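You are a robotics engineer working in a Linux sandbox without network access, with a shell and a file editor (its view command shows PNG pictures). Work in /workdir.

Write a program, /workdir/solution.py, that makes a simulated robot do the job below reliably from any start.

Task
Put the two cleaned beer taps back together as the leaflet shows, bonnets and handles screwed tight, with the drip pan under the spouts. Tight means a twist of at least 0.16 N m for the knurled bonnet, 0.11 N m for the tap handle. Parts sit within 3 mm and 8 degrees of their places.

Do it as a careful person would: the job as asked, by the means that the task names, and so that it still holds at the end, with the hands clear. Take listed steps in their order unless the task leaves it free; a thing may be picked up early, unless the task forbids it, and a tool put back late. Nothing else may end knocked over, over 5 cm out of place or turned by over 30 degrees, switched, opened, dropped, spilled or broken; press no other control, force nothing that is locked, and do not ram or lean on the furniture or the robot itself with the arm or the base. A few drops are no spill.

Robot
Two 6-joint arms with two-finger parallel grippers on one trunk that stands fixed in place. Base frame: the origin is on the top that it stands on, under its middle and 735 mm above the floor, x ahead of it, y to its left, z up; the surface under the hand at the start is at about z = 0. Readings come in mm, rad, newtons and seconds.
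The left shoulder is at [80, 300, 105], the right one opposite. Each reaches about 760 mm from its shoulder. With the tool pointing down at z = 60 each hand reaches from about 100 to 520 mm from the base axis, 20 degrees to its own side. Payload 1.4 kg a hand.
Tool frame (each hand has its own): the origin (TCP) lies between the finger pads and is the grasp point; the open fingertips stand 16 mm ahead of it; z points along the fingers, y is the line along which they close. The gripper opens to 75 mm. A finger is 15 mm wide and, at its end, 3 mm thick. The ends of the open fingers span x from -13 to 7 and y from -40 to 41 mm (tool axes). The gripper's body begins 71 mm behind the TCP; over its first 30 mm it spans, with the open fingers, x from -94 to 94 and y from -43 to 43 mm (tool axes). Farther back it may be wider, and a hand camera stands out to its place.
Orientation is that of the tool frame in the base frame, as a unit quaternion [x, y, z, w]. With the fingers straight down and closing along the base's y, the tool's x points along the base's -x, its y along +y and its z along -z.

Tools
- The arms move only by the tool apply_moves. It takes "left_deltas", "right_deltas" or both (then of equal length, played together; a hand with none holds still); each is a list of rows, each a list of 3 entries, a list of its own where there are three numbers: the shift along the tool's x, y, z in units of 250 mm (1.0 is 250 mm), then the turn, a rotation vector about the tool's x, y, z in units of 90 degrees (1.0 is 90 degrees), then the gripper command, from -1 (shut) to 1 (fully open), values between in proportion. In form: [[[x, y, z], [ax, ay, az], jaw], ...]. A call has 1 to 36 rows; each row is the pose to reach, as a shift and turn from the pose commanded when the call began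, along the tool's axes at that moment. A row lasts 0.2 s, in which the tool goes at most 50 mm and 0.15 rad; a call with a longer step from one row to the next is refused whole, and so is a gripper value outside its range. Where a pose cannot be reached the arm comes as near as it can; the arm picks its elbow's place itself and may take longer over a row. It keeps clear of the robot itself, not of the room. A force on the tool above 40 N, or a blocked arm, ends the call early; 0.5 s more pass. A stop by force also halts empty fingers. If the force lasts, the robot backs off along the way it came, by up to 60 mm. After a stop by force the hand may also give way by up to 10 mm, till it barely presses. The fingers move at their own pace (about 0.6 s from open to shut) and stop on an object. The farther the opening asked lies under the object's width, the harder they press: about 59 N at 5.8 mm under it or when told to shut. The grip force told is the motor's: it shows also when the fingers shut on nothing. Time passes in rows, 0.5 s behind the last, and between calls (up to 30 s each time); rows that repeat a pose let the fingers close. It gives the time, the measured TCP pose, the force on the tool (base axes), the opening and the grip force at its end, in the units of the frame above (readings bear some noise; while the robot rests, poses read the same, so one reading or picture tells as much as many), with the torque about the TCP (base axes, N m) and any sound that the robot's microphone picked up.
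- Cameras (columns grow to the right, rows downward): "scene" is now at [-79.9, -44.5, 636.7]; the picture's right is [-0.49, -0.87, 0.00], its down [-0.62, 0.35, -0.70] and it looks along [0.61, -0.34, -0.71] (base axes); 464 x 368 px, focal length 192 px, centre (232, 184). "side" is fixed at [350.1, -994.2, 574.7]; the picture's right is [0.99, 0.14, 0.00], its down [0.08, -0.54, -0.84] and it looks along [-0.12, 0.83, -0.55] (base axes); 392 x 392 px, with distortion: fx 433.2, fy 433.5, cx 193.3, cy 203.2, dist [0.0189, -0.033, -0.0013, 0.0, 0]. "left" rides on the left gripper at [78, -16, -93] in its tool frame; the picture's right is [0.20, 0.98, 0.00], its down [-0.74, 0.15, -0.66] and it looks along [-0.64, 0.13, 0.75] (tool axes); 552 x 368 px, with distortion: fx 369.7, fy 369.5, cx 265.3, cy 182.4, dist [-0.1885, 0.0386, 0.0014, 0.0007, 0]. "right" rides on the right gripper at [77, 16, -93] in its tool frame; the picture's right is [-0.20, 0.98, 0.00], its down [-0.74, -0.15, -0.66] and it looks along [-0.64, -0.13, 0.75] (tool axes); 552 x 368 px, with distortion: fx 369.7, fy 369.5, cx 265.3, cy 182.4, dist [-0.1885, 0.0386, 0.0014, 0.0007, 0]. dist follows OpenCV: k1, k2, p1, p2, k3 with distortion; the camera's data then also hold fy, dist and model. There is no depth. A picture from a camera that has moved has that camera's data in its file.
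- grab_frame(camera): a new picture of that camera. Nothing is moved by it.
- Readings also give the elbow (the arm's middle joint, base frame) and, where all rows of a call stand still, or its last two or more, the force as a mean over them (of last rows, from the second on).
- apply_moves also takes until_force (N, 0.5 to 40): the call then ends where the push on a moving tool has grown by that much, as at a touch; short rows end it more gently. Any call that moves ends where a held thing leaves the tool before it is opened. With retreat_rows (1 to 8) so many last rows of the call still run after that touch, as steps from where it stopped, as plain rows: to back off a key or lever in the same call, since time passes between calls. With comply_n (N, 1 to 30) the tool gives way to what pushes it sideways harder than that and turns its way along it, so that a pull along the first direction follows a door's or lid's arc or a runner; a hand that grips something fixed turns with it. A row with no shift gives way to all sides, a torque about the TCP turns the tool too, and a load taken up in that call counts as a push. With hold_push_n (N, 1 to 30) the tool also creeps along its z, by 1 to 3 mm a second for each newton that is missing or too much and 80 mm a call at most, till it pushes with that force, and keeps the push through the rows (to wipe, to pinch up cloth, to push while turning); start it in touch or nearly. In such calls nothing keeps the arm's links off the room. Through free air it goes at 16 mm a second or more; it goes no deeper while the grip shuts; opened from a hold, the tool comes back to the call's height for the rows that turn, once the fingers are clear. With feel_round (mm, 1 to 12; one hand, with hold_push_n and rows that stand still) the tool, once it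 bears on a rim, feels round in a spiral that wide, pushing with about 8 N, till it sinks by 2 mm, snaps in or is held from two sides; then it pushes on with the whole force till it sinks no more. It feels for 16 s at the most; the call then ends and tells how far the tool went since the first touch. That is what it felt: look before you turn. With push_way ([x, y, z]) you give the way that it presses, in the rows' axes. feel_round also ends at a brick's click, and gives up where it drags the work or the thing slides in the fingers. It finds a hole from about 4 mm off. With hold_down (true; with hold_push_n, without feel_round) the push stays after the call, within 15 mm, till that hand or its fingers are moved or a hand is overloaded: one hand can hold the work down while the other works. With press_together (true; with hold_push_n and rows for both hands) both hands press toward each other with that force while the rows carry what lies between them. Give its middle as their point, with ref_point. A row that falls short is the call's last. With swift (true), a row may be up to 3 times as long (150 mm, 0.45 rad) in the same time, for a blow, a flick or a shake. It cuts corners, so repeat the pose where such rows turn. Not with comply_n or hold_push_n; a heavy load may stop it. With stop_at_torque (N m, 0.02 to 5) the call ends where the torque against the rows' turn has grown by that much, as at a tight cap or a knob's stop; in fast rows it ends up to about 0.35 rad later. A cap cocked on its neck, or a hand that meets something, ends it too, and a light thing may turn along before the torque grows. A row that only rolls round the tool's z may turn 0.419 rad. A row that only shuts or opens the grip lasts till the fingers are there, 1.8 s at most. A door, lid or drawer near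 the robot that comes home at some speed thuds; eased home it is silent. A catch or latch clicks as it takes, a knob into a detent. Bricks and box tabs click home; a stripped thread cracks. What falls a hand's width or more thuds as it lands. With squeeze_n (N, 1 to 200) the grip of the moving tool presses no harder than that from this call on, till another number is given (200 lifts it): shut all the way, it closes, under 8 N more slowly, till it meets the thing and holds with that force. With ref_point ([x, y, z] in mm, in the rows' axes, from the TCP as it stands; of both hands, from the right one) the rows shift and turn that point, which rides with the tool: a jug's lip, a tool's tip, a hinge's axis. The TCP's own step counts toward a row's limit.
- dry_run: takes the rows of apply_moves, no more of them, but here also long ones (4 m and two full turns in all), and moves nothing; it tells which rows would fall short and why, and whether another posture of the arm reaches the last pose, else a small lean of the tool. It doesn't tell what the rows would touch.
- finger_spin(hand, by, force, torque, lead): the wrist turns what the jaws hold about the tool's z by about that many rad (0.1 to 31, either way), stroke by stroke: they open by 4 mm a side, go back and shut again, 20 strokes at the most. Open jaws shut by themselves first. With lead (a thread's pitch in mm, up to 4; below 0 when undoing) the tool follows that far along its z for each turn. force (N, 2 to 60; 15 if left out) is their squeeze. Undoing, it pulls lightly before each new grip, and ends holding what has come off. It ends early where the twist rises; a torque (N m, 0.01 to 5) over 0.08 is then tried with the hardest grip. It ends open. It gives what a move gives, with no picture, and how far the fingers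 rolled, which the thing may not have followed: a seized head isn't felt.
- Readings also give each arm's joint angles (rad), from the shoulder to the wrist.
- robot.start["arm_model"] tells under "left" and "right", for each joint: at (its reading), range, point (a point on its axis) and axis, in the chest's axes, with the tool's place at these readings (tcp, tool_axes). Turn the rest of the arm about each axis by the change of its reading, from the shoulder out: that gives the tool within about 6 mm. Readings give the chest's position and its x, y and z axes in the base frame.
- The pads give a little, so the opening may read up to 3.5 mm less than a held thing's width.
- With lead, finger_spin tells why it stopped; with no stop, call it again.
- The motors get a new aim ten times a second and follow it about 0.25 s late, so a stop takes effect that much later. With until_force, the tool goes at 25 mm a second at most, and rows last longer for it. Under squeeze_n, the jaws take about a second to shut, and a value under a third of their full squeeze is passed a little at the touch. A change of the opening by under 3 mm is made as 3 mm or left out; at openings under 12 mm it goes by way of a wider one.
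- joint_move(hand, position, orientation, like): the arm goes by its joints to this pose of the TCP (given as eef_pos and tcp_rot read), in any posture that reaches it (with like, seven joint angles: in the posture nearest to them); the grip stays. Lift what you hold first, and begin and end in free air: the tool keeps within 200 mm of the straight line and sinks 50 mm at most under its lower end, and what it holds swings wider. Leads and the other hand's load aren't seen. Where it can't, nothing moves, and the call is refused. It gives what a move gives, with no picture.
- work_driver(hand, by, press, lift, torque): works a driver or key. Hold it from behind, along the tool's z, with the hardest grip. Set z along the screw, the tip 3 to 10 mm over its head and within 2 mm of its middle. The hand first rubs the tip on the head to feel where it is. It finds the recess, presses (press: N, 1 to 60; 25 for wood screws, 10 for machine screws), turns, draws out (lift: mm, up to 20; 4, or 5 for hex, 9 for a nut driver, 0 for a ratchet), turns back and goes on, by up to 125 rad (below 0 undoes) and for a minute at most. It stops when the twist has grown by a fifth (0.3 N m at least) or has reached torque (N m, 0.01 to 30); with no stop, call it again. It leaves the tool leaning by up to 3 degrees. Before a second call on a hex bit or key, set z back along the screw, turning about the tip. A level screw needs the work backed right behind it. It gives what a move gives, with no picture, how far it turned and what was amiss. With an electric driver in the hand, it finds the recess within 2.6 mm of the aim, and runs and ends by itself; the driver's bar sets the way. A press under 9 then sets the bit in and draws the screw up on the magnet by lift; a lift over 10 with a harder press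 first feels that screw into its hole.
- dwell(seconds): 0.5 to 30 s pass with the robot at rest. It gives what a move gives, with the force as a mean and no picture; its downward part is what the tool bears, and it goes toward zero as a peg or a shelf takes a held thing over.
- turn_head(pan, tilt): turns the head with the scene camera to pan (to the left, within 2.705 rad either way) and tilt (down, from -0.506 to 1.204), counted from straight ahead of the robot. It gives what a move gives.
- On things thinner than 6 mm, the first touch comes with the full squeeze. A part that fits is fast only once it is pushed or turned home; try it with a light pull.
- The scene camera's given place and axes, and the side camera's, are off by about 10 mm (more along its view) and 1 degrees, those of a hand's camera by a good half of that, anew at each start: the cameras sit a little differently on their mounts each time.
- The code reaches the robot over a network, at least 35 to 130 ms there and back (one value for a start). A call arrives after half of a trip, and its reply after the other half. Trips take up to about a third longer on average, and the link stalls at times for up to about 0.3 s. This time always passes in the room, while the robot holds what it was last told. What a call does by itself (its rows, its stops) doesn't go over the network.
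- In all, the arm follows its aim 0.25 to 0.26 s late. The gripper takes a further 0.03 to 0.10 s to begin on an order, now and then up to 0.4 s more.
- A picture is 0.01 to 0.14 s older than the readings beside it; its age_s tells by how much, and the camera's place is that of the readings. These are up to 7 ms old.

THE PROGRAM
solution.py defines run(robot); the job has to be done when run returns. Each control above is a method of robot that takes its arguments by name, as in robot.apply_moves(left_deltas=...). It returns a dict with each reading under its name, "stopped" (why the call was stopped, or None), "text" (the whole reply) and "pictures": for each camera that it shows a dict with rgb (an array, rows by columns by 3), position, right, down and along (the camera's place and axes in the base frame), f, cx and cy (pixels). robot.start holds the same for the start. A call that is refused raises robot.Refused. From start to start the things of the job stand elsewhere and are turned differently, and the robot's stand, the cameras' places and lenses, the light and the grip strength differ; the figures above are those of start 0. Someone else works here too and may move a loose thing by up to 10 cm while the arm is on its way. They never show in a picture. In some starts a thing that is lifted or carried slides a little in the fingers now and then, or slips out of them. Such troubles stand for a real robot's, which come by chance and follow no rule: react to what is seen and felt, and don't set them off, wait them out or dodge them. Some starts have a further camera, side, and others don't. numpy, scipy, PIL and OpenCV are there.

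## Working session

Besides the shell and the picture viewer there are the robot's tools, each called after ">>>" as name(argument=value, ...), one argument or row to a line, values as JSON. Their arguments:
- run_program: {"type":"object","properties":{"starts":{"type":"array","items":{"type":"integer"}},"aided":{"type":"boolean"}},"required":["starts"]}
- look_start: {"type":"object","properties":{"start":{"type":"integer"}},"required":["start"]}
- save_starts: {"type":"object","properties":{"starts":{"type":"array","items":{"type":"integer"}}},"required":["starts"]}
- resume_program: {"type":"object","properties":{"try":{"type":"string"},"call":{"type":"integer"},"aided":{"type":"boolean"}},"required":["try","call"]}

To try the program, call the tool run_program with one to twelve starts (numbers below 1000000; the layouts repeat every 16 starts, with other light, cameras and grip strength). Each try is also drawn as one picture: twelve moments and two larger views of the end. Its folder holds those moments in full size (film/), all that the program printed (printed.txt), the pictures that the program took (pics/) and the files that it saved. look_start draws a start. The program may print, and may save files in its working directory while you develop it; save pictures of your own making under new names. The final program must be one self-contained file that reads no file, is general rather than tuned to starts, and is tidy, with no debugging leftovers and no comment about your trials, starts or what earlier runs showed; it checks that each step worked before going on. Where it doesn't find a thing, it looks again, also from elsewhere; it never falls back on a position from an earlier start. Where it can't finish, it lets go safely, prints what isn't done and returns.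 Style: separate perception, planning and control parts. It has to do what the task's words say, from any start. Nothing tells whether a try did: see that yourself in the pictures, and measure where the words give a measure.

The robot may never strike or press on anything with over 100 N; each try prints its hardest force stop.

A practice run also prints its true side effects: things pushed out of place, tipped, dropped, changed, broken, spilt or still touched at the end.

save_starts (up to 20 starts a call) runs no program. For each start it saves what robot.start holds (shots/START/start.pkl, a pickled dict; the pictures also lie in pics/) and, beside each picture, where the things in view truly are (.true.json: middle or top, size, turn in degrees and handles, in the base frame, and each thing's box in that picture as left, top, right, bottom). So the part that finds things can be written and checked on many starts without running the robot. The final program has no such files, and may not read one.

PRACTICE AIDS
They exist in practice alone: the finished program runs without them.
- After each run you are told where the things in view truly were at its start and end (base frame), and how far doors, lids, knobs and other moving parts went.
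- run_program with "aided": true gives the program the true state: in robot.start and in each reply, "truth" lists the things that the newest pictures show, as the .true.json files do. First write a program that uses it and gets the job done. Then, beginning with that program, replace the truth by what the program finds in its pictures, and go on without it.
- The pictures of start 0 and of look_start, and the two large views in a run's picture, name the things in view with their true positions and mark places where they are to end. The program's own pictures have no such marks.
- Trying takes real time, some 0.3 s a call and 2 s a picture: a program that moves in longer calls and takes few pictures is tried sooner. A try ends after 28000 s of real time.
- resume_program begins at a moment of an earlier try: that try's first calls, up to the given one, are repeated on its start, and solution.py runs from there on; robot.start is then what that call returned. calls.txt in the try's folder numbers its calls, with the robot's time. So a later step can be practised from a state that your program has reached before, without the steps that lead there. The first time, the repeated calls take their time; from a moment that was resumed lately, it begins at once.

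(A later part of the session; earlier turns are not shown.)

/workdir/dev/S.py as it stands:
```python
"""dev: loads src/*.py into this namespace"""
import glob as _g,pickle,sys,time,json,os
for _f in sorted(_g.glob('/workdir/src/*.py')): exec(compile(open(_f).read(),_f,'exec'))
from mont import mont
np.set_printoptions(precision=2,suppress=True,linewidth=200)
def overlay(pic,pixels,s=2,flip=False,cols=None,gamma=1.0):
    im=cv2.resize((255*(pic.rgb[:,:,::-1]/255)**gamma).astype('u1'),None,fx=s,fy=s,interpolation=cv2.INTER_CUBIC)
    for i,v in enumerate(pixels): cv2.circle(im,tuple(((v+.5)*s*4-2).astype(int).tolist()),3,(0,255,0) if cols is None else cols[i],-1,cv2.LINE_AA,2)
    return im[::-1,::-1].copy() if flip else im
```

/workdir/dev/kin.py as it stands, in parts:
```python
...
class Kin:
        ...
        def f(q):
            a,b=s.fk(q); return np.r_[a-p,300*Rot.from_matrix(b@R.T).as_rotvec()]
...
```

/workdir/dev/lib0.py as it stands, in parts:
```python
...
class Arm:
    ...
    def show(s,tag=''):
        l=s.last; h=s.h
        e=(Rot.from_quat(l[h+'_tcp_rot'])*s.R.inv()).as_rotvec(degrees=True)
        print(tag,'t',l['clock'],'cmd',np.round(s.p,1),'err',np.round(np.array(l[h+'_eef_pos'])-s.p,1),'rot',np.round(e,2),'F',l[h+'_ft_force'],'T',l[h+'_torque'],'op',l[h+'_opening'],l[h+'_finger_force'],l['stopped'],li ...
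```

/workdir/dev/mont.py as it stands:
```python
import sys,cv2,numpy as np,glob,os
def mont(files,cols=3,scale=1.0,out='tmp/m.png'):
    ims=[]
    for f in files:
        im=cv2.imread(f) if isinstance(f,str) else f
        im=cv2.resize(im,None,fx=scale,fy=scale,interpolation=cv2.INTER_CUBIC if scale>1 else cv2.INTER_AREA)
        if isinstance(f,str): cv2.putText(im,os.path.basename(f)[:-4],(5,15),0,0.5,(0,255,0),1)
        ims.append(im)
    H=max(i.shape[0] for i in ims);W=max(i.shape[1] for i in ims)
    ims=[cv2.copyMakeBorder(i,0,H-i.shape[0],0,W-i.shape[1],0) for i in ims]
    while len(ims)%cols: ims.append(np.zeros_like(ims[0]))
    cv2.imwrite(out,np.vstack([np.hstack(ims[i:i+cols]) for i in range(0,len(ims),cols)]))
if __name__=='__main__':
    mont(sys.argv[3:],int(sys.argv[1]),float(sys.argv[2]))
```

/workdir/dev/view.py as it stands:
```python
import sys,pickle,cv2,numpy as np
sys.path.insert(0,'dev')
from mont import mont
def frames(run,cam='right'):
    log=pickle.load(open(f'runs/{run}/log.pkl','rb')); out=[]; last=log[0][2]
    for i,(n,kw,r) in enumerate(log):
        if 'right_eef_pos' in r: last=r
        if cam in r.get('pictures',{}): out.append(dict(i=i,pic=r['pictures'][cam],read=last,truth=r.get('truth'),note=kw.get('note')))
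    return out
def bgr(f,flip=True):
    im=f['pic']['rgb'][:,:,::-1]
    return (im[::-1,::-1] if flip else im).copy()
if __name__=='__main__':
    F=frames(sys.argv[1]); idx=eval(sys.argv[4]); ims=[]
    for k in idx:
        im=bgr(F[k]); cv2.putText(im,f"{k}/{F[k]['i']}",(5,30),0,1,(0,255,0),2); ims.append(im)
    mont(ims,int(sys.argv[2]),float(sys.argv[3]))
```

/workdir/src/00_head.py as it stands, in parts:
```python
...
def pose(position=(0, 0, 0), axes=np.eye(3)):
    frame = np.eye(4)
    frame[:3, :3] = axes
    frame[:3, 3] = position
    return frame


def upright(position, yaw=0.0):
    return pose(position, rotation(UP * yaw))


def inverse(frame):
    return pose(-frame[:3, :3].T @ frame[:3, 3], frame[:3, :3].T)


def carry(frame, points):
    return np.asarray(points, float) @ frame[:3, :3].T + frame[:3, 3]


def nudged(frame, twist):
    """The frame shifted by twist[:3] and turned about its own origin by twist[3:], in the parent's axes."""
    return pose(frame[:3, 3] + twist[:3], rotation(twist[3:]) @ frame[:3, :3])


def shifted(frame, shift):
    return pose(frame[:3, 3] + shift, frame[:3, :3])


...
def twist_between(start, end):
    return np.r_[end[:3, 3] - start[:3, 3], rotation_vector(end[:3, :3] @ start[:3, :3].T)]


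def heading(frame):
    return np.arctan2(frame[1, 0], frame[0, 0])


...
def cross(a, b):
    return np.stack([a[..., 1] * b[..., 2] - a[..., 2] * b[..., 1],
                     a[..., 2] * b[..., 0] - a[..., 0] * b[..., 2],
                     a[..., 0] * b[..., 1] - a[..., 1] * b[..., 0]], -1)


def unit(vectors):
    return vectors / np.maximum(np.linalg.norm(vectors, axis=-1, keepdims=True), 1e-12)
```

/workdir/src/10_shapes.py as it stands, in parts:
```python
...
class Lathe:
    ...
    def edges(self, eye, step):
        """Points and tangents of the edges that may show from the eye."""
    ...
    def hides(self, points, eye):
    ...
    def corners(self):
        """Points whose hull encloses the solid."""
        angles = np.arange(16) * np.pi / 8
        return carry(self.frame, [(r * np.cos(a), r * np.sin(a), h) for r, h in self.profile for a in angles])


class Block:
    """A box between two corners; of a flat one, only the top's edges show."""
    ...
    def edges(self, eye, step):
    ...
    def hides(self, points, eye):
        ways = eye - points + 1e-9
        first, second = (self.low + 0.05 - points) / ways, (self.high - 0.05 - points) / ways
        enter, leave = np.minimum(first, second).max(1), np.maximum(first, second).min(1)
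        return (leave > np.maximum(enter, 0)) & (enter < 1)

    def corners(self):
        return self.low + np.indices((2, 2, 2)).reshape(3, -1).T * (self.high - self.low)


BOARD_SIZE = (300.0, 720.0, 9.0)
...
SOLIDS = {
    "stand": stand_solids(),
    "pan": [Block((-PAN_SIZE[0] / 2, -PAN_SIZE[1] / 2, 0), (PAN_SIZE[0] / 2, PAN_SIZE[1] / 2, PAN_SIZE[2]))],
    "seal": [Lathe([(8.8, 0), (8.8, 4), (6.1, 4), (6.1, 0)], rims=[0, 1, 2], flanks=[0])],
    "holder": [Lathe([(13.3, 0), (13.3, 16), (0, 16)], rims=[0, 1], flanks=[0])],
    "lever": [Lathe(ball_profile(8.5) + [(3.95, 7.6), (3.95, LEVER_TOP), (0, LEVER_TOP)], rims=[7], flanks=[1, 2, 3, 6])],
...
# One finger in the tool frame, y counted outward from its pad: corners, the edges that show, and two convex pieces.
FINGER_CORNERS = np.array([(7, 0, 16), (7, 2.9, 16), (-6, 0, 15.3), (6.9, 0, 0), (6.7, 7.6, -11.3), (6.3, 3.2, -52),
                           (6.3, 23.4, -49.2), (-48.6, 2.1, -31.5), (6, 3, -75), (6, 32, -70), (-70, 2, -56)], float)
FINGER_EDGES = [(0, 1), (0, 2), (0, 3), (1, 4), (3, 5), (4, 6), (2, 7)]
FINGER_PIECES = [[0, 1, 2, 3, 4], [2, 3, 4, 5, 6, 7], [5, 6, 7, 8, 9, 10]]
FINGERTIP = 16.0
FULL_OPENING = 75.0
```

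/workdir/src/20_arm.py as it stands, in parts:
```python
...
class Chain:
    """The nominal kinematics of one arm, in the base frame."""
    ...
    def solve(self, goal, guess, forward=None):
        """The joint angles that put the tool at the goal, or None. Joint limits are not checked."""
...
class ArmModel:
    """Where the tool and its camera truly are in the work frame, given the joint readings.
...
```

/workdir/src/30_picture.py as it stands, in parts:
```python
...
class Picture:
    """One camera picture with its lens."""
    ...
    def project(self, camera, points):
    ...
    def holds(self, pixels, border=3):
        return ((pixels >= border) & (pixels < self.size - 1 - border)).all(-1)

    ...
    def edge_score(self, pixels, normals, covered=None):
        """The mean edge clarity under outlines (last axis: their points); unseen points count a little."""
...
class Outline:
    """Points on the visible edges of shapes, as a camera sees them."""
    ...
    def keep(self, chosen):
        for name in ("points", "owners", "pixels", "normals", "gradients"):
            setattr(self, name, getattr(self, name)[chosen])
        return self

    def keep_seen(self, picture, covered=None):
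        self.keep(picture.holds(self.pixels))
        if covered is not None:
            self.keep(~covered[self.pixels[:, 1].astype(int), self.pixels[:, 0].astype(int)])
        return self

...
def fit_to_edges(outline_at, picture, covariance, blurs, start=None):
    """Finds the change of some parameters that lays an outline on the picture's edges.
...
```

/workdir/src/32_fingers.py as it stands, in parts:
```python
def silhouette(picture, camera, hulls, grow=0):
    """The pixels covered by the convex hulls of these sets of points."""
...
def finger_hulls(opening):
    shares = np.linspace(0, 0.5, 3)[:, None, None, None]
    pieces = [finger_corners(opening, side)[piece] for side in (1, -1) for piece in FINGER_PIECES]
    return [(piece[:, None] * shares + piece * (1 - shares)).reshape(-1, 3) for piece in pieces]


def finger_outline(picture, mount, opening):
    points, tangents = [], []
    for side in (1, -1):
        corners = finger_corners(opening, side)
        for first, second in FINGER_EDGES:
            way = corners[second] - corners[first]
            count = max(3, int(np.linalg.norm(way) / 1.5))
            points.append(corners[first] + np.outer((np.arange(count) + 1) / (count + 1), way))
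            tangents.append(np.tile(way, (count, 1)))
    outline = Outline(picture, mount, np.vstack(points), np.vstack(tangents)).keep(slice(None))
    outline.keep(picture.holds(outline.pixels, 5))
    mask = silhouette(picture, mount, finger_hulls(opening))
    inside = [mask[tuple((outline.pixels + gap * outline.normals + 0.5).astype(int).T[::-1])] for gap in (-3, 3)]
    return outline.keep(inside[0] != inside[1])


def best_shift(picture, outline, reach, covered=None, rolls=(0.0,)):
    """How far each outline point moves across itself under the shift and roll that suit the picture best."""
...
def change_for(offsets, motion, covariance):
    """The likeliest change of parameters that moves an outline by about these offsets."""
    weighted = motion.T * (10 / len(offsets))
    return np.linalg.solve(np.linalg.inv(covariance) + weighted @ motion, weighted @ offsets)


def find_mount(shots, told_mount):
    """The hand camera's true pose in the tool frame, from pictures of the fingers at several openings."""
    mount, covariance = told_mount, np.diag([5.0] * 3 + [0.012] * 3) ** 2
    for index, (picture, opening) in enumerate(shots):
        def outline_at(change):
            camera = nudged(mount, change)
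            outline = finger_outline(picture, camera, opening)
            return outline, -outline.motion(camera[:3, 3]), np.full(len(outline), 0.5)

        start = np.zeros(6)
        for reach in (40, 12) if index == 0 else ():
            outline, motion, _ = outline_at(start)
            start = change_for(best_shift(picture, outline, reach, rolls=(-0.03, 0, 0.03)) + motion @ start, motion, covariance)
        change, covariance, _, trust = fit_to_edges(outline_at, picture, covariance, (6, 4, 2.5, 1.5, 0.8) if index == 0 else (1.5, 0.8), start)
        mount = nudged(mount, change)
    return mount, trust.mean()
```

View /workdir/tmp/m.png

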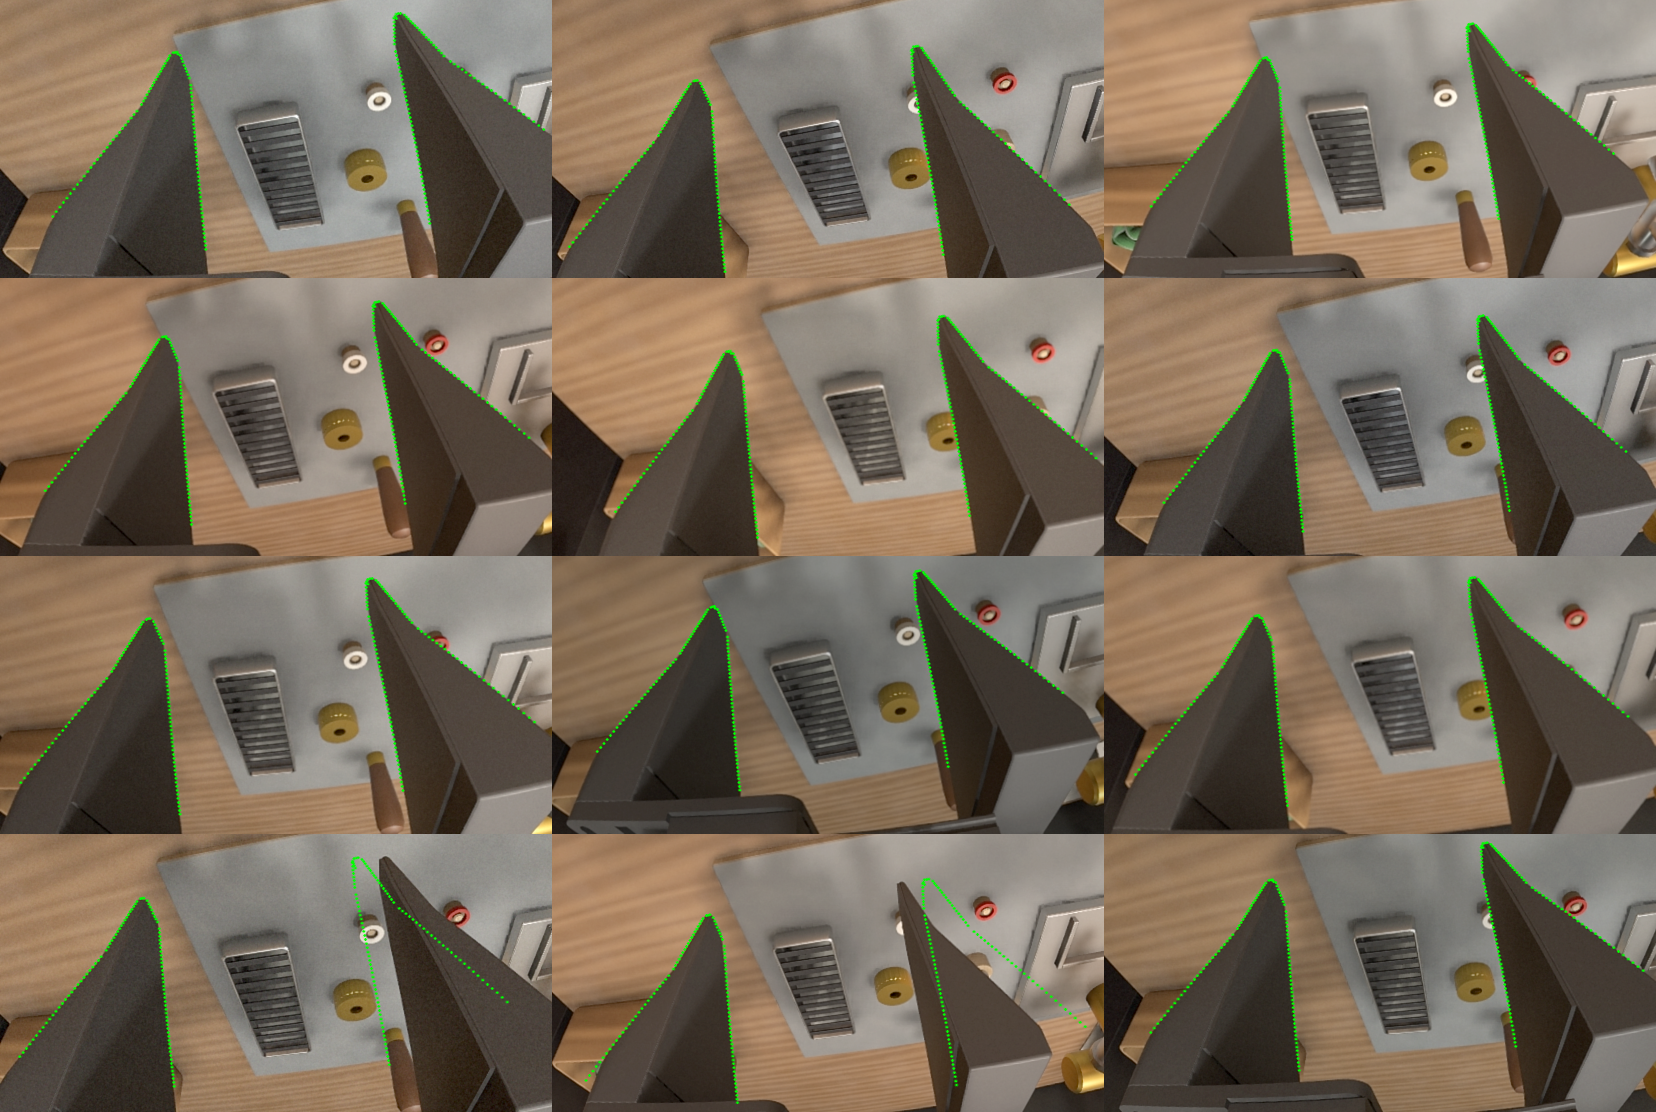

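```bash
cd /workdir && python - <<'E'
import re
s=open('src/10_shapes.py').read()
a=s.index('FINGER_CORNERS ='); b=s.index('FINGER_EDGES')
s=s[:a]+'''FINGER_CORNERS = np.array([(7, 0, 16), (7, 2.9, 16), (-6, 0, 15.2), (7.1, 0, 0), (7.1, 7.6, -11.3), (7.2, 3.2, -52),
                           (7.2, 23.4, -49.2), (-47.9, 2.1, -32.3), (12, 3, -75), (12, 32, -64), (-70, 2, -57)], float)
'''+s[b:]
s=s.replace('FINGERTIP = 16.0','PALM = Block((-40, -45, -85), (35, 45, -71))\nFINGERTIP = 16.0')
open('src/10_shapes.py','w').write(s)
s=open('src/32_fingers.py').read()
s=s.replace('.reshape(-1, 3) for piece in pieces]','.reshape(-1, 3) for piece in pieces + [PALM.corners()]]').replace('.keep(slice(None))','')
s=s[:s.index('def find_mount')]+'''def fit_fingers(picture, opening, mount, covariance, depth=None):
    """Refines the camera's pose in the tool frame; with a depth, starts from a wide search that much nearer."""
    def outline_at(change):
        camera = nudged(mount, change)
        outline = finger_outline(picture, camera, opening)
        return outline, -outline.motion(camera[:3, 3]), np.full(len(outline), 0.5)

    start, blurs = np.zeros(6), (2.5, 1.5, 0.8)
    if depth is not None:
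        start[:3], blurs = depth * mount[:3, 2], (6, 4) + blurs
        for reach in (40, 12):
            outline, motion, _ = outline_at(start)
            start += change_for(best_shift(picture, outline, reach, rolls=(-0.03, 0, 0.03)), motion, covariance)
    change, covariance, _, trust = fit_to_edges(outline_at, picture, covariance, blurs, start)
    return trust.mean(), nudged(mount, change), covariance


def find_mount(shots, told_mount):
    """The hand camera's true pose in the tool frame, from (picture, opening) pairs; None if the fingers don't show."""
    covariance = np.diag([5.0] * 3 + [0.01] * 3) ** 2
    fits = [fit_fingers(*shots[0], told_mount, covariance, depth) for depth in (0, -5, 5, -10, 10)]
    match, mount, covariance = max(fits, key=lambda fit: fit[0])
    for shot in shots[1:]:
        match, mount, covariance = fit_fingers(*shot, mount, covariance)
    return mount if match > 0.6 else None


'''
open('src/32_fingers.py','w').write(s)
E
cat > src/34_world.py <<'E'
# ======================================================================================
# Perception: where the things are, and what the arm's errors are
# ======================================================================================

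STANDING = (0.1, 0.002, 0.002)
GOOD_MATCH = 0.5


class Thing:
    """A thing of some kind with its pose; match and seen tell how it showed in the last picture."""

    def __init__(self, kind, frame):
        self.kind, self.pose = kind, frame
        self.match, self.seen = 0.0, 0

    @property
    def position(self):
        return self.pose[:3, 3]

    def point(self, x=0.0, y=0.0, z=0.0):
        return carry(self.pose, [x, y, z])

    def shows(self):
        return self.seen >= 10 and self.match >= GOOD_MATCH


class View:
    """A hand camera picture with the arm's state, and the pixels that the hand and its load cover."""

    def __init__(self, picture, joints, sense, fingers):
        self.picture, self.joints, self.sense = picture, joints, sense
        self.fingers = self.covered = fingers


def outline_of(picture, camera, placed, covered=None, blockers=(), spacing=4):
    """The outline of (kind, pose) pairs, less what they, the blockers and the covered pixels hide."""
    eye = camera[:3, 3]
    points, tangents, owners, solids = [np.zeros((0, 3))], [np.zeros((0, 3))], [np.zeros(0, int)], []
    for index, (kind, frame) in enumerate(list(placed) + list(blockers)):
        local_eye = carry(inverse(frame), eye)
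        for solid in SOLIDS[kind]:
            way = carry(frame, solid.centre) - eye
            distance = np.linalg.norm(way)
            if way @ camera[:3, 2] < 0.65 * distance - solid.radius:
                continue
            solids.append((solid, frame, way))
            if index < len(placed):
                spots, ways = solid.edges(local_eye, spacing * distance / picture.focal[0])
                points.append(carry(frame, spots))
                tangents.append(ways @ frame[:3, :3].T)
                owners.append(np.full(len(spots), index))
    outline = Outline(picture, camera, np.vstack(points), np.vstack(tangents), np.concatenate(owners))
    outline.keep(unit(outline.points - eye) @ camera[:3, 2] > 0.65).keep_seen(picture, covered)
    rays, hidden = unit(outline.points - eye), np.zeros(len(outline), bool)
    for solid, frame, way in solids:
        near = ~hidden & (way @ way - (rays @ way) ** 2 < solid.radius ** 2)
        if near.any():
            back = inverse(frame)
            hidden[near] = solid.hides(carry(back, outline.points[near]), carry(back, eye))
    return outline.keep(~hidden)


def point_weights(outline, kinds):
    """Neighbouring edge points err alike, so each thing counts as a limited number of them."""
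    counts = np.bincount(outline.owners, minlength=len(kinds))
    limits = np.array([90 if kind == "stand" else 25 for kind in kinds])
    return np.minimum(1, limits / np.maximum(counts, 1))[outline.owners]


class World:
    """A Kalman filter over the arm's errors and the poses of the things."""

    def __init__(self, arm):
        self.arm, self.things = arm, []
        self.covariance = np.diag(arm.spread ** 2)
        self.last_joints = arm.chain.rest

    def slot(self, thing):
        start = len(self.arm.errors) + 6 * self.things.index(thing)
        return slice(start, start + 6)

    def of_kind(self, kind):
        return [thing for thing in self.things if thing.kind == kind]

    def spread(self, thing):
        return np.sqrt(np.diag(self.covariance)[self.slot(thing)])

    def _following(self, thing, leader):
        """The twist of a thing per twist of another one that carries it."""
        matrix = np.eye(6)
        matrix[:3, 3:] = cross(np.eye(3), thing.position - leader.position).T
        return matrix

    def add(self, thing, spread, on=None):
        size = len(self.covariance)
        grow = np.vstack([np.eye(size), np.zeros((6, size))])
        if on is not None:
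            grow[size:, self.slot(on)] = self._following(thing, on)
        self.covariance = grow @ self.covariance @ grow.T
        self.covariance[size:, size:] += np.diag(np.square(spread))
        self.things.append(thing)
        return thing

    def remove(self, thing):
        kept = np.delete(np.arange(len(self.covariance)), self.slot(thing))
        self.covariance = self.covariance[np.ix_(kept, kept)]
        self.things.remove(thing)

    def loosen(self, thing, spread, riders=()):
        """Allows for a move of the thing, and of those that ride on it."""
        moves = np.zeros((len(self.covariance), 6))
        for each in (thing, *riders):
            moves[self.slot(each)] = self._following(each, thing) * spread
        self.covariance += moves @ moves.T

    def _let_drift(self, joints):
        """The arm's unexplained errors change as it moves."""
        travel = np.abs(joints - self.last_joints)
        kept = np.full(6, 0.96 * np.exp(-travel.max() / 0.3))
        kept[0] *= np.exp(-travel[0] / 0.01)
        slot = self.arm.slot["drift"]
        self.arm.errors[slot] *= kept
        self.covariance[slot] *= kept[:, None]
        self.covariance[:, slot] *= kept
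        self.covariance[slot, slot] += np.diag((1 - kept ** 2) * self.arm.spread[slot] ** 2)
        self.last_joints = joints

    def camera(self, view):
        return self.arm.camera(view.joints, view.sense)[0]

    def _outline(self, view, things, change):
        count = len(self.arm.errors)
        before = self.arm.errors
        self.arm.errors = before + change[:count]
        camera, twists = self.arm.camera(view.joints, view.sense)
        self.arm.errors = before
        placed = [(thing.kind, nudged(thing.pose, change[self.slot(thing)])) for thing in things]
        others = [(thing.kind, thing.pose) for thing in self.things if thing not in things]
        outline = outline_of(view.picture, camera, placed, view.covered, others)
        motion = np.zeros((len(outline), len(change)))
        motion[:, :count] = -outline.motion(camera[:3, 3]) @ twists
        for index, thing in enumerate(things):
            own = outline.owners == index
            motion[own, self.slot(thing)] = outline.motion(placed[index][1][:3, 3])[own]
        return outline, motion, point_weights(outline, [thing.kind for thing in things])

    def _fit(self, view, things):
        start = np.zeros(len(self.covariance))
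        outline, motion, _ = self._outline(view, things, start)
        if len(outline) < 10:
            return start, self.covariance, outline, np.zeros(len(outline))
        spread = np.percentile(np.sqrt(((motion @ self.covariance) * motion).sum(1)), 80)
        for reach, rolls in ((min(60, int(3 * spread)), np.arange(-4, 5) * 0.025), (10, (-0.015, 0, 0.015))) if spread > 3 else ():
            start += change_for(best_shift(view.picture, outline, reach, view.covered, rolls), motion, self.covariance)
            outline, motion, _ = self._outline(view, things, start)
            if len(outline) < 10:
                break
        blurs = (3, 2, 1.3, 0.8) if spread > 1.5 else (1.6, 0.8)
        return fit_to_edges(lambda change: self._outline(view, things, change), view.picture, self.covariance, blurs, start)

    def observe(self, view, things=None):
        """Corrects the estimate by the edges of these things. Those that don't fit the picture are left out."""
        self._let_drift(view.joints)
        things = list(self.things if things is None else things)
        while things:
            change, covariance, outline, trust = self._fit(view, things)
            for index, thing in enumerate(things):
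                own = outline.owners == index
                thing.seen, thing.match = own.sum(), trust[own].mean() if own.any() else 0.0
            fitting = [thing for thing in things if thing.seen < 10 or thing.shows()]
            if len(fitting) == len(things):
                self.arm.errors = self.arm.errors + change[:len(self.arm.errors)]
                for thing in self.things:
                    thing.pose = nudged(thing.pose, change[self.slot(thing)])
                self.covariance = (covariance + covariance.T) / 2
                return
            things = fitting


E
cat > src/36_search.py <<'E'
# ======================================================================================
# Perception: searching by colour
# ======================================================================================

def ramp(values, low, high):
    return np.clip((values - low) / (high - low), 0, 1)


def sample(image, picture, pixels, covered=None):
    """The image's values at these pixels; NaN where they can't be seen."""
    columns, rows = np.moveaxis(np.clip(pixels + 0.5, 0, picture.size - 1).astype(int), -1, 0)
    seen = picture.holds(pixels, 1)
    if covered is not None:
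        seen &= ~covered[rows, columns]
    values = image[rows, columns]
    return np.where(seen.reshape(seen.shape + (1,) * (values.ndim - seen.ndim)), values, np.nan)


def mean_seen(values, share=0.6):
    """The mean over the last axis; NaN where too few values were seen."""
    count = np.isfinite(values).sum(-1)
    return np.where(count >= share * values.shape[-1], np.nansum(values, -1) / np.maximum(count, 1), np.nan)


def grid(xs, ys, z=0.0):
    return np.stack(np.meshgrid(xs, ys, [z], indexing="ij"), -1).reshape(-1, 3).astype(float)


def circle(radius, z, count=12):
    angles = np.arange(count) * 2 * np.pi / count
    return np.c_[radius * np.cos(angles), radius * np.sin(angles), np.full(count, z)]


def board_grid(board, step, margin=0.0):
    half = np.array(BOARD_SIZE[:2]) / 2 + margin
    return carry(board, grid(np.arange(-half[0], half[0], step), np.arange(-half[1], half[1], step)))


def colour_cues(picture, camera, board, covered=None):
    """Maps from 0 to 1 of the things' colours, judged against the grey of the board."""
    logs = np.log(picture.sharp + 6)
    greys = sample(logs, picture, picture.project(camera, board_grid(board, 8, -25)), covered)
    greys = greys[np.isfinite(greys[:, 0])]
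    if len(greys) < 10:
        return None
    logs = logs - np.median(greys, axis=0)
    light, red, yellow = logs.mean(2), logs[..., 0] - logs[..., 1], logs[..., 1] - logs[..., 2]
    return {
        "red": ramp(red - np.maximum(yellow, 0), 0.35, 0.65),
        "white": ramp(light, 0.15, 0.35) * ramp(red + yellow, 0.55, 0.4),
        "brass": ramp(yellow - 0.5 * red, 0.35, 0.55),
        "dark wood": ramp(red, 0.2, 0.32) * ramp(red, 0.85, 0.65) * ramp(yellow - red, 0.1, -0.02) * ramp(light, 0.1, -0.15),
        "light wood": ramp(yellow, 0.12, 0.22) * ramp(red, 0.05, 0.13) * ramp(yellow, 0.7, 0.5) * ramp(light, -0.6, -0.3),
        "dark": ramp(light, -0.4, -0.8),
    }


def best_places(scores, places, least, apart, most=4):
    scores, found = np.nan_to_num(scores, nan=-1.0), []
    while len(found) < most and len(scores) and scores.max() > least:
        best = scores.argmax()
        found.append((scores[best], places[best]))
        scores = np.where(np.linalg.norm(places - places[best], axis=1) < apart, -1.0, scores)
    return found


def contrast(cue, picture, camera, places, inside, outside, covered=None):
    """For a shape at each place: how much more of the cue lies on its inside points than on those around it."""
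    means = [mean_seen(sample(cue, picture, picture.project(camera, places[:, None] + points), covered)) for points in (inside, outside)]
    return means[0] - means[1]


def find_board_and_stand(picture):
    """The rough poses of the board and the stand in the work frame, from an overview picture; or None."""
    camera = shifted(picture.told_pose, -UP * BOARD_SIZE[2])
    logs = np.log(cv2.GaussianBlur(picture.rgb, (0, 0), 1.2) + 6)
    greyness = np.clip(logs[..., 2] - logs[..., 0], -0.6, 0.1)

    def border(inset):
        x, y = np.array(BOARD_SIZE[:2]) / 2 - inset
        return np.vstack([grid([-x, x], np.linspace(-y, y, 9)), grid(np.linspace(-x, x, 6)[1:-1], [-y, y])])

    def best_pose(cue, places, yaws, inside, outside):
        scores = np.array([contrast(cue, picture, camera, places, carry(upright(0, yaw), inside), carry(upright(0, yaw), outside)) for yaw in yaws])
        yaw, place = np.unravel_index(np.nan_to_num(scores, nan=-1.0).argmax(), scores.shape)
        return scores[yaw, place], upright(places[place], yaws[yaw])

    yaws = np.radians(np.arange(-48, 49, 6))
    _, board = best_pose(greyness, grid(np.arange(200, 601, 20), np.arange(-600, 601, 20)), yaws, border(30), border(-30))
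    near = np.arange(-32, 33, 4)
    score, board = best_pose(greyness, board[:3, 3] + grid(near, near), heading(board) + np.radians(np.arange(-6, 7)), border(8), border(-8))
    cues = colour_cues(picture, camera, board)
    if not score > 0.1 or cues is None:
        return None
    bar = grid([55.4], np.linspace(-68, 68, 12), 104)
    around = np.vstack([grid([20, 95], np.linspace(-68, 68, 6), 104), grid([50, 60], [-90, -86, 86, 90], 104)])
    score, stand = best_pose(cv2.GaussianBlur(cues["brass"], (0, 0), 1), board_grid(board, 5, -60), heading(board) + yaws / 2, bar, around)
    return (board, stand) if score > 0.25 else None


E
cat > dev/t1.py <<'E'
from S import *
import glob
for d in sorted(glob.glob('shots/*/start.pkl')):
    s=pickle.load(open(d,'rb')); pic=Picture(s['pictures']['right']); h='right'
    tool=pose(s[h+'_eef_pos'],Rotation.from_quat(s[h+'_tcp_rot']).as_matrix()); m0=inverse(tool)@pic.told_pose
    m=find_mount([(pic,75)],m0); t=time.time(); r=find_board_and_stand(Picture(s['pictures']['scene']))
    print(d[6:9],None if m is None else twist_between(m0,m)*[1,1,1,1e3,1e3,1e3], r and [(f[:2,3],round(np.degrees(heading(f)))) for f in r],round(time.time()-t,1))
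E
python dev/t1.py
```

```text
0/s [-4.05 -7.95  2.53 -1.1  -1.93  0.49] [(array([ 348., -264.]), -1), (array([ 386.68, -339.69]), 20)] 0.3
1/s [  2.26   5.06   8.68   5.    -0.8  -10.88] [(array([ 348., -272.]), -1), (array([ 397.82, -282.87]), -7)] 0.4
11/ [  2.71   0.44  -4.12  -1.78  -4.76 -12.16] [(array([ 344., -256.]), 2), (array([ 384.5 , -269.59]), -7)] 0.3
13/ [ 0.36 -1.   -0.5   8.15 -1.46 -5.48] [(array([ 360., -248.]), 1), (array([ 405.17, -257.21]), -5)] 0.3
14/ [ 5.48 -4.04  2.92  7.59 -2.36  1.88] [(array([ 360., -244.]), 1), (array([ 396.22, -313.38]), 25)] 0.3
15/ [ 6.32 -0.52 -1.42  5.94  1.97  0.45] [(array([ 352., -268.]), 1), (array([ 388.22, -337.38]), 25)] 0.3
2/s [-3.82  1.92  4.24 -5.08  3.14  1.3 ] [(array([ 348., -264.]), 1), (array([ 379.22, -333.47]), 25)] 0.3
3/s [-0.98 -0.11 -7.13 -6.66  6.15 -7.23] [(array([ 356., -264.]), 0), (array([ 391., -274.]), -6)] 0.3
4/s [-1.16  1.4   1.38 -3.75 -5.43 -2.63] [(array([ 340., -280.]), 0), (array([ 380., -280.]), -6)] 0.3
6/s [-8.29 -0.92 13.5  -4.28  1.75 -4.66] [(array([ 344., -272.]), 0), (array([ 379., -337.]), 24)] 0.3
7/s [12.2   8.27 -7.61 -4.23  5.96  0.33] [(array([ 364., -244.]), 0), (array([ 399., -309.]), 24)] 0.3
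8/s [-3.87 -3.8  -3.07  0.07  0.1  -3.57] [(array([ 352., -244.]), 0), (array([ 387., -244.]), -9)] 0.4
9/s [ 4.89 -5.36 -1.35  1.4   4.25 -5.13] [(array([ 364., -264.]), 1), (array([ 405.3 , -338.29]), 25)] 0.3
```

```bash
cd /workdir && sed -i 's/for depth in (0, -5, 5, -10, 10)\]/for depth in range(-18, 19, 6)]/; s/np.diag(\[5.0\] \* 3 + \[0.01\] \* 3) \*\* 2/np.diag([7.0] * 3 + [0.01] * 3) ** 2/' src/32_fingers.py && cat > dev/t2.py <<'E'
from S import *
ims=[]
for d in (0,2,7,8):
    s=pickle.load(open(f'shots/{d}/start.pkl','rb')); pic=Picture(s['pictures']['scene']); b,st=find_board_and_stand(pic); cam=shifted(pic.told_pose,-UP*9)
    c=colour_cues(pic,cam,b); u=pic.project(cam,np.array([380,-260,60.])).astype(int); sl=np.s_[u[1]-55:u[1]+55,u[0]-70:u[0]+70]
    ims+=[pic.rgb[sl][:,:,::-1].astype('u1'),cv2.cvtColor((c['brass'][sl]*255).astype('u1'),8)]
mont(ims,4,3)
E
python dev/t2.py
```

```text
(no output)
```

View /workdir/tmp/m.png

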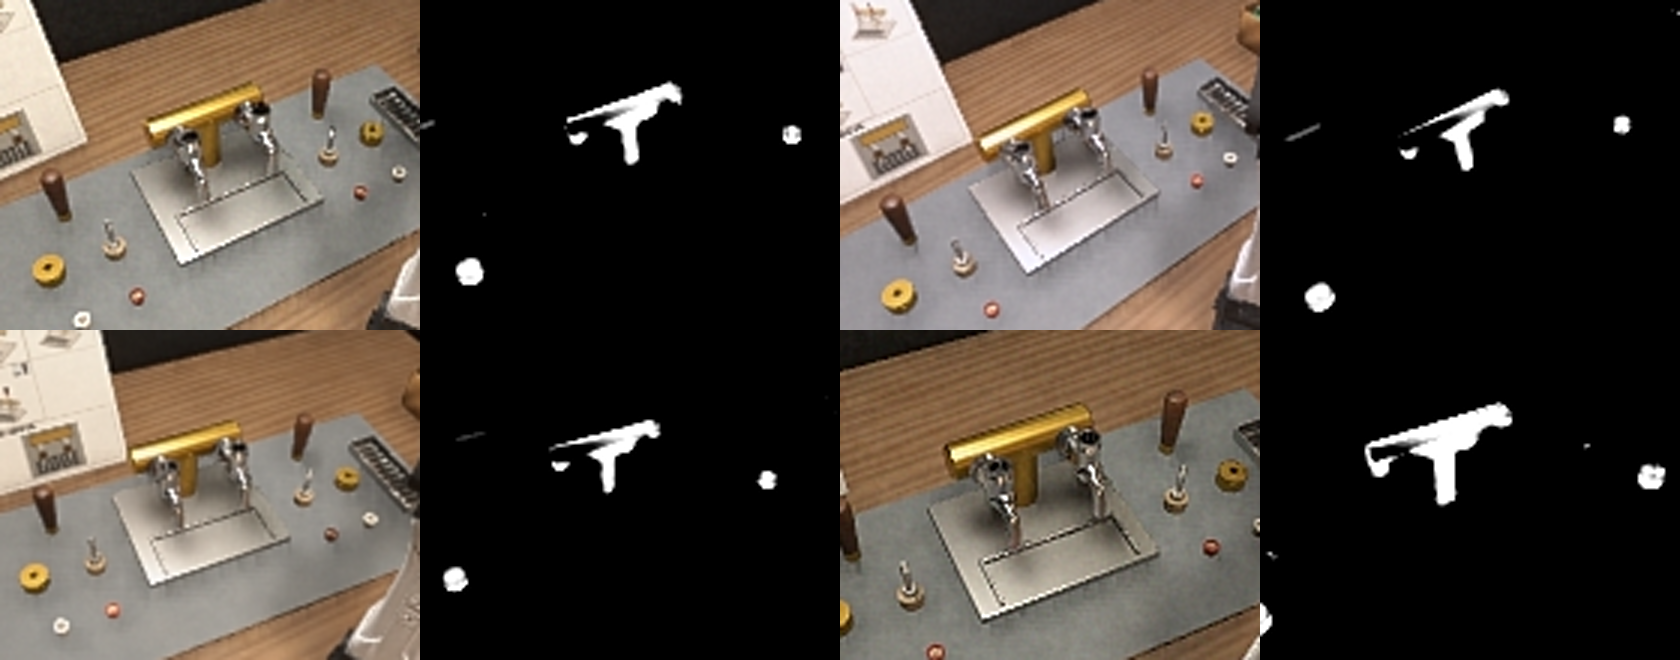

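```bash
cd /workdir && python - <<'E'
s=open('src/36_search.py').read()
a=s.index('    bar = grid([55.4]')
s=s[:a]+'''    places = board_grid(board, 3, -50)
    brass = np.vstack([grid([55], np.linspace(-68, 68, 8), 100), np.linspace([50, 0, 30], [50, 0, 75], 5)])
    places = places[mean_seen(sample(cues["brass"], picture, picture.project(camera, places[:, None] + brass))) > 0.25]
    score, stand = best_by_edges(picture, camera, "stand", places, heading(board) + np.radians(np.arange(-30, 31, 3)))
    return (board, stand) if score > 0.2 else None


def best_by_edges(picture, camera, kind, places, yaws, covered=None):
    """The score and the pose, among these places and headings, at which a thing's edges suit the picture best."""
    best = (0.0, None)
    middle = places.mean(0) if len(places) else None
    for yaw in yaws if len(places) else ():
        frame = upright(middle, yaw)
        eye = carry(inverse(frame), camera[:3, 3])
        points, tangents = (np.vstack(each) for each in zip(*[solid.edges(eye, 3.0) for solid in SOLIDS[kind]]))
        shown = ~np.any([solid.hides(points, eye) for solid in SOLIDS[kind]], axis=0)
        thinned = slice(None, None, max(1, shown.sum() // 120))
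        points, tangents = points[shown][thinned] @ frame[:3, :3].T, unit(tangents[shown][thinned]) @ frame[:3, :3].T
        pixels = picture.project(camera, places[:, None] + points)
        normals = (picture.project(camera, places[:, None] + points + tangents) - pixels)[..., ::-1] * [1, -1]
        scores = picture.edge_score(pixels, normals, covered)
        if scores.max() > best[0]:
            best = (scores.max(), upright(places[scores.argmax()], yaw))
    return best


'''
open('src/36_search.py','w').write(s)
E
python dev/t1.py | cut -c1-4,45-
```

```text
0/s array([ 348., -264.]), -1), (array([ 385.66, -283.66]), 2)] 0.7
1/s 6 ] [(array([ 348., -272.]), -1), (array([ 382.87, -279.61]), -1)] 0.7
11/ 19] [(array([ 344., -256.]), 2), (array([ 376.43, -267.88]), 2)] 0.7
13/ array([ 360., -248.]), 1), (array([ 395.17, -257.39]), 1)] 0.7
14/ array([ 360., -244.]), 1), (array([ 389.07, -247.49]), -2)] 0.6
15/ array([ 352., -268.]), 1), (array([ 381.07, -271.49]), 1)] 0.7
2/s array([ 348., -264.]), 1), (array([ 377.07, -267.49]), -2)] 0.5
3/s array([ 356., -264.]), 0), (array([ 379., -271.]), -3)] 0.7
4/s array([ 340., -280.]), 0), (array([ 369., -278.]), 0)] 0.7
6/s array([ 344., -272.]), 0), (array([ 376., -273.]), -3)] 0.6
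7/s array([ 364., -244.]), 0), (array([ 393., -254.]), 0)] 0.6
8/s array([ 352., -244.]), 0), (array([ 384., -248.]), 0)] 0.7
9/s array([ 364., -264.]), 1), (array([ 399.22, -276.39]), 1)] 0.7
```

```bash
cd /workdir && cat >> src/36_search.py <<'E'
# For each small part: its colour, points within it, points around it, and the height of its base.
PATTERNS = {
    "seal": ("red", circle(7.4, 3.5), circle(15, 2), PEG_TOP),
    "ring": ("white", circle(6.7, 5.5), circle(15, 3), PEG_TOP),
    "bonnet": ("brass", np.vstack([circle(13, 19), circle(13, 3)]), circle(29, 10), 0.0),
    "holder": ("light wood", np.vstack([circle(11.5, 15), circle(10, 3)]), circle(23, 8), 0.0),
    "handle": ("dark wood", np.vstack([circle(6, z, 4) for z in (26, 36, 46, 56)]), np.vstack([circle(22, z, 6) for z in (0, 20)]), 0.0),
}


def candidates(kind, view, camera, board, cues):
    """The poses at which the picture may show a thing of this kind, the likeliest first."""
    picture = view.picture
    if kind == "pan":
        places = board_grid(board, 3, 15)
        darkness = mean_seen(sample(cues["dark"], picture, picture.project(camera, places[:, None] + circle(14, 12)), view.covered))
        score, frame = best_by_edges(picture, camera, kind, places[darkness > 0.3], np.radians(np.arange(-90, 90, 4)), view.covered)
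        return [frame] if score > 0.3 else []
    colour, inside, outside, height = PATTERNS[kind]
    places = board_grid(board, 2.5, 40) + UP * height
    rough = mean_seen(sample(cues[colour], picture, picture.project(camera, places[:, None] + inside[::3]), view.covered))
    places = places[rough > 0.3]
    scores = contrast(cues[colour], picture, camera, places, inside, outside, view.covered)
    if kind == "handle":
        ferrule = mean_seen(sample(cues["brass"], picture, picture.project(camera, places[:, None] + circle(5, 6, 6)), view.covered))
        scores = np.minimum(scores, ferrule) + 0.1 * (scores + ferrule)
    return [upright(place) for _, place in best_places(scores, places, 0.35, 25)]


def discover(world, view, board, wanted):
    """Adds to the world the wanted things ({kind: number}) that the view shows and that aren't known yet."""
    camera = world.camera(view)
    cues = colour_cues(view.picture, camera, board, view.covered) if any(wanted.values()) else None
    found = []
    for kind, number in wanted.items() if cues else ():
        for frame in candidates(kind, view, camera, board, cues) if number else ():
            taken = any(np.linalg.norm((thing.position - frame[:3, 3])[:2]) < 20 for thing in world.things)
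            if taken or sum(thing.kind == kind for thing in found) == number:
                continue
            height = 4.0 if kind in ("seal", "ring") else STANDING[0]
            thing = world.add(Thing(kind, frame), (6, 6, height, *STANDING[1:], 0.06 if kind == "pan" else 1e-3))
            world.observe(view, [thing])
            if thing.shows() and thing.match > 0.6:
                found.append(thing)
            else:
                world.remove(thing)
    return found


E
cat > dev/t3.py <<'E'
from S import *
from view import frames
run=sys.argv[1]; log=pickle.load(open(f'runs/{run}/log.pkl','rb')); s=log[0][2]; h='right'; F=frames(run)
tool=pose(s[h+'_eef_pos'],Rotation.from_quat(s[h+'_tcp_rot']).as_matrix()); m0=inverse(tool)@Picture(s['pictures'][h]).told_pose
m=find_mount([(Picture(f['pic']),f['read']['right_opening']) for f in F[:2]],m0); ch=Chain(s,h); arm=ArmModel(ch,m); W=World(arm)
board,st=find_board_and_stand(Picture(s['pictures']['scene'])); stand=W.add(Thing('stand',st),(15,15,*STANDING,.05)); qp=ch.rest; sense=np.zeros(6); ims=[]; V=[]
for f in F[:39]:
    pic=Picture(f['pic']); q=ch.solve(pic.told_pose@inverse(m0),np.array(f['read']['right_joint angles'])[JOINTS]); sense=np.clip(sense+(q-qp)/.002,-1,1); qp=q
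    V.append(View(pic,q,sense,silhouette(pic,m,finger_hulls(f['read']['right_opening']),4)))
def aim(v): c=v.picture.told_pose; return np.linalg.norm(v.picture.project(c,np.array([380,-260,50.]))-(276,150))
k0=int(np.argmin([aim(v) for v in V[:20]])); order=list(range(k0,39))+list(range(k0))
for k in order:
    v=V[k]; t=time.time(); c0=W.camera(v); W.observe(v); c1=W.camera(v); t1=time.time()
    want={kd:(1 if kd=='pan' else 2)-len(W.of_kind(kd)) for kd in ('bonnet','handle','holder','seal','ring','pan')}
    new=discover(W,v,board,want) if k!=k0 else []
    print(k,twist_between(c0,c1)*[1,1,1,1e3,1e3,1e3],' '.join(f'{t.kind[:2]}{t.match*100:.0f}' for t in W.things if t.seen>=10),[(t.kind,t.position.round().tolist()) for t in new],'%.1f %.1f'%(t1-t,time.time()-t1))
    if len(ims)<6: ims.append(overlay(v.picture,outline_of(v.picture,W.camera(v),[(t.kind,t.pose) for t in W.things],v.covered).pixels,1,True))
for t in W.things: print(t.kind,carry(inverse(stand.pose),t.position)+[380,-260,0],W.spread(t)[:3])
print({k:(arm.errors[sl]*(1 if k=='stretch' else 1e3)).round(1).tolist() for k,sl in arm.slot.items()})
mont(ims,3,1)
E
python dev/t3.py 005_start1
```

```text
19 [ -0.33   2.06   0.94  -3.01   6.88 -31.71] st76 [] 1.0 0.0
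20 [ -5.91   2.4    0.29  -0.99   2.   -33.11] st77 bo81 bo68 ha84 ho79 ho61 ri75 [('bonnet', [354.0, -18.0, 0.0]), ('bonnet', [538.0, -206.0, 0.0]), ('handle', [434.0, -59.0, 0.0]), ('holder', [349.0, -99.0, -0.0]), ('holder', [551.0, -169.0, 0.0]), ('ring', [541.0, -26.0, 11.0])] 0.1 1.4
21 [ 0.05  0.31 -0.3   1.04  1.45  1.26] st73 bo83 bo27 ha83 ho75 ho43 ri67 ri70 [('ring', [548.0, -67.0, 14.0])] 0.1 0.6
22 [-0.25  0.18 -0.05 -2.86 -1.62 -0.5 ] st70 bo80 ha83 ho79 ho42 [] 0.1 0.2
23 [-0.21  0.12  0.01 -3.92  0.2   1.85] st78 bo81 ha82 ho44 ri65 [] 0.1 0.5
24 [ 1.17  0.65 -1.05 -1.17  2.24 -0.9 ] st69 bo77 bo38 ha83 ho76 ho37 ri71 [] 0.1 0.7
25 [-1.53 -0.97  0.58 -0.37  0.74  1.67] st75 bo82 bo40 ha80 ho76 se83 pa76 [('seal', [272.0, -100.0, 8.0]), ('pan', [517.0, -42.0, 0.0])] 0.1 0.8
26 [ 0.34  0.41 -0.24  0.09 -0.76  1.01] bo82 ho81 se82 [] 0.0 0.1
27 [-0.08 -0.4   0.48  0.25 -0.74  2.77] st76 bo84 bo47 ha84 ho81 ho60 ri70 se83 pa69 [] 0.1 0.1
28 [ 0.75 -0.2   0.33 -2.44  1.28 -1.78] st78 bo84 bo49 ha85 ho81 se85 ha85 [('handle', [431.0, -460.0, 0.0])] 0.1 0.1
29 [-0.08 -0.12  0.6  -1.43  4.4   2.55] st76 bo53 ha85 ho83 ho47 se85 pa28 ha84 [] 0.1 0.0
30 [ 1.11  0.12  0.7   0.02 -3.79  1.18] st77 bo83 bo57 ha85 ho80 ho37 ri66 se79 pa52 ha84 [] 0.1 0.0
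31 [ 1.08  0.97 -0.55  3.19 -3.4   0.6 ] st78 ha81 se82 [('seal', [273.0, -419.0, 9.0])] 0.0 0.1
32 [-0.41  0.14 -0.18  0.18  2.35 -0.3 ] st78 ha66 se83 [] 0.0 0.0
33 [-0.07 -0.29  0.19 -0.74 -0.6  -0.81] ha84 se82 [] 0.0 0.0
34 [ 0.    0.06 -0.19  2.11  0.85  0.94] ha83 [] 0.0 0.0
35 [ 0.1  -0.37 -0.13  0.26 -0.08 -0.89] ha80 [] 0.0 0.0
36 [0.27 0.42 0.12 0.87 0.32 1.5 ] ha84 [] 0.0 0.0
37 [-0.16 -0.25  0.09  1.   -0.3  -0.44] ha82 [] 0.0 0.0
38 [-0.61  0.    0.2  -1.98  0.27 -1.42] st78 ha82 [] 0.0 0.0
0 [ 0.16 -0.32 -0.28  2.19 -0.18  3.6 ] st82 se80 [] 0.0 0.0
1 [ 0.1  -0.48 -0.03 -2.21  0.36  2.29] st81 ha84 se82 [] 0.0 0.0
2 [ 0.21  0.09  0.05 -0.04 -1.41 -1.16] st78 ha83 [] 0.0 0.0
3 [-0.08 -0.26 -0.02 -0.25  0.12 -1.15] ha82 [] 0.0 0.0
4 [ 0.33 -0.08 -0.18 -1.47 -1.54 -0.44] st79 ha80 se83 [] 0.0 0.0
5 [-0.92  0.43  0.53 -2.91  0.47 -0.3 ] st80 ha81 [] 0.0 0.0
6 [-0.8   0.13  0.32  1.65  2.54 -1.36] st79 ha83 [] 0.0 0.0
7 [ 0.41  0.07 -0.28  0.82 -1.32  1.13] st78 ha83 se79 [] 0.0 0.0
8 [-0.17 -0.23  0.09  0.15  0.92 -1.61] st78 bo34 ho42 ri66 pa23 ha83 [] 0.1 0.0
9 [ 0.37  0.15  0.04 -0.44 -1.65 -0.16] st80 bo22 ho27 ri65 pa32 ha83 [] 0.1 0.0
10 [-0.09 -0.12  0.39  1.38 -1.04  2.  ] st77 bo33 ha81 ri65 pa26 ha82 [] 0.1 0.0
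11 [-0.28 -0.33 -0.04 -1.15  2.35 -0.35] st78 bo41 ha83 ho42 ri57 pa23 [] 0.1 0.0
12 [-0.07  0.09  0.19 -0.27 -0.6  -0.99] st78 ha84 ri64 pa30 ha83 [] 0.1 0.0
13 [-0.17  0.1  -0.1   0.85  0.74  1.91] st81 bo26 ho38 ha84 [] 0.0 0.0
14 [ 0.09  0.31 -0.02  0.99 -1.03 -0.84] st79 bo80 ha85 ri63 pa40 [] 0.1 0.0
15 [ 0.09 -0.25 -0.19 -0.44  0.28  1.36] st80 ri69 pa33 ha83 [] 0.1 0.0
16 [-0.09  0.21 -0.09  0.46  1.43 -1.43] st78 ri65 pa41 ha84 [] 0.1 0.0
17 [ 0.22 -0.24 -0.16 -0.7  -0.39  0.43] st78 ha84 ri63 pa33 [] 0.1 0.0
18 [-0.33 -0.05  0.13  0.47  0.55 -0.23] st77 ha84 ri66 pa35 [] 0.1 0.0
stand [ 380. -260.    0.] [0.35 0.9  0.08]
bonnet [360.04 -18.88  -0.15] [0.87 0.87 0.09]
bonnet [ 545.33 -205.1    -0.06] [0.67 1.38 0.1 ]
handle [440.24 -58.98  -0.23] [0.76 1.08 0.09]
holder [355.05 -99.26  -0.16] [0.66 0.84 0.09]
holder [ 555.67 -168.91   -0.12] [0.69 1.41 0.1 ]
ring [545.71 -26.18  10.65] [2.3  1.57 1.52]
ring [550.59 -66.09  15.42] [0.8  1.4  0.28]
seal [279.6  -99.72   7.92] [0.67 0.65 0.22]
pan [525.52 -40.1   -0.13] [1.07 1.35 0.1 ]
handle [ 440.85 -460.53   -0.2 ] [0.6  1.07 0.09]
seal [ 280.29 -420.45    8.13] [0.52 0.64 0.27]
{'offset': [-3.1, -4.1, 5.8, 30.0, 0.2, 57.9], 'gain': [1.8, -2.2, 2.5, -7.8, -8.2, -2.6], 'sag': [1.1, -2.2, 2.2], 'play': [-2.8, -0.9, -0.3, -0.9, -1.4, -1.3], 'stretch': [-0.3, -0.6], 'base': [-13875.2, -0.1, -13.8], 'mount': [-762.5, 273.7, -415.0, 4.3, -2.8, 0.4], 'drift': [-0.6, 0.1, 0.5, 0.3, -0.1, -0.0]}
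```

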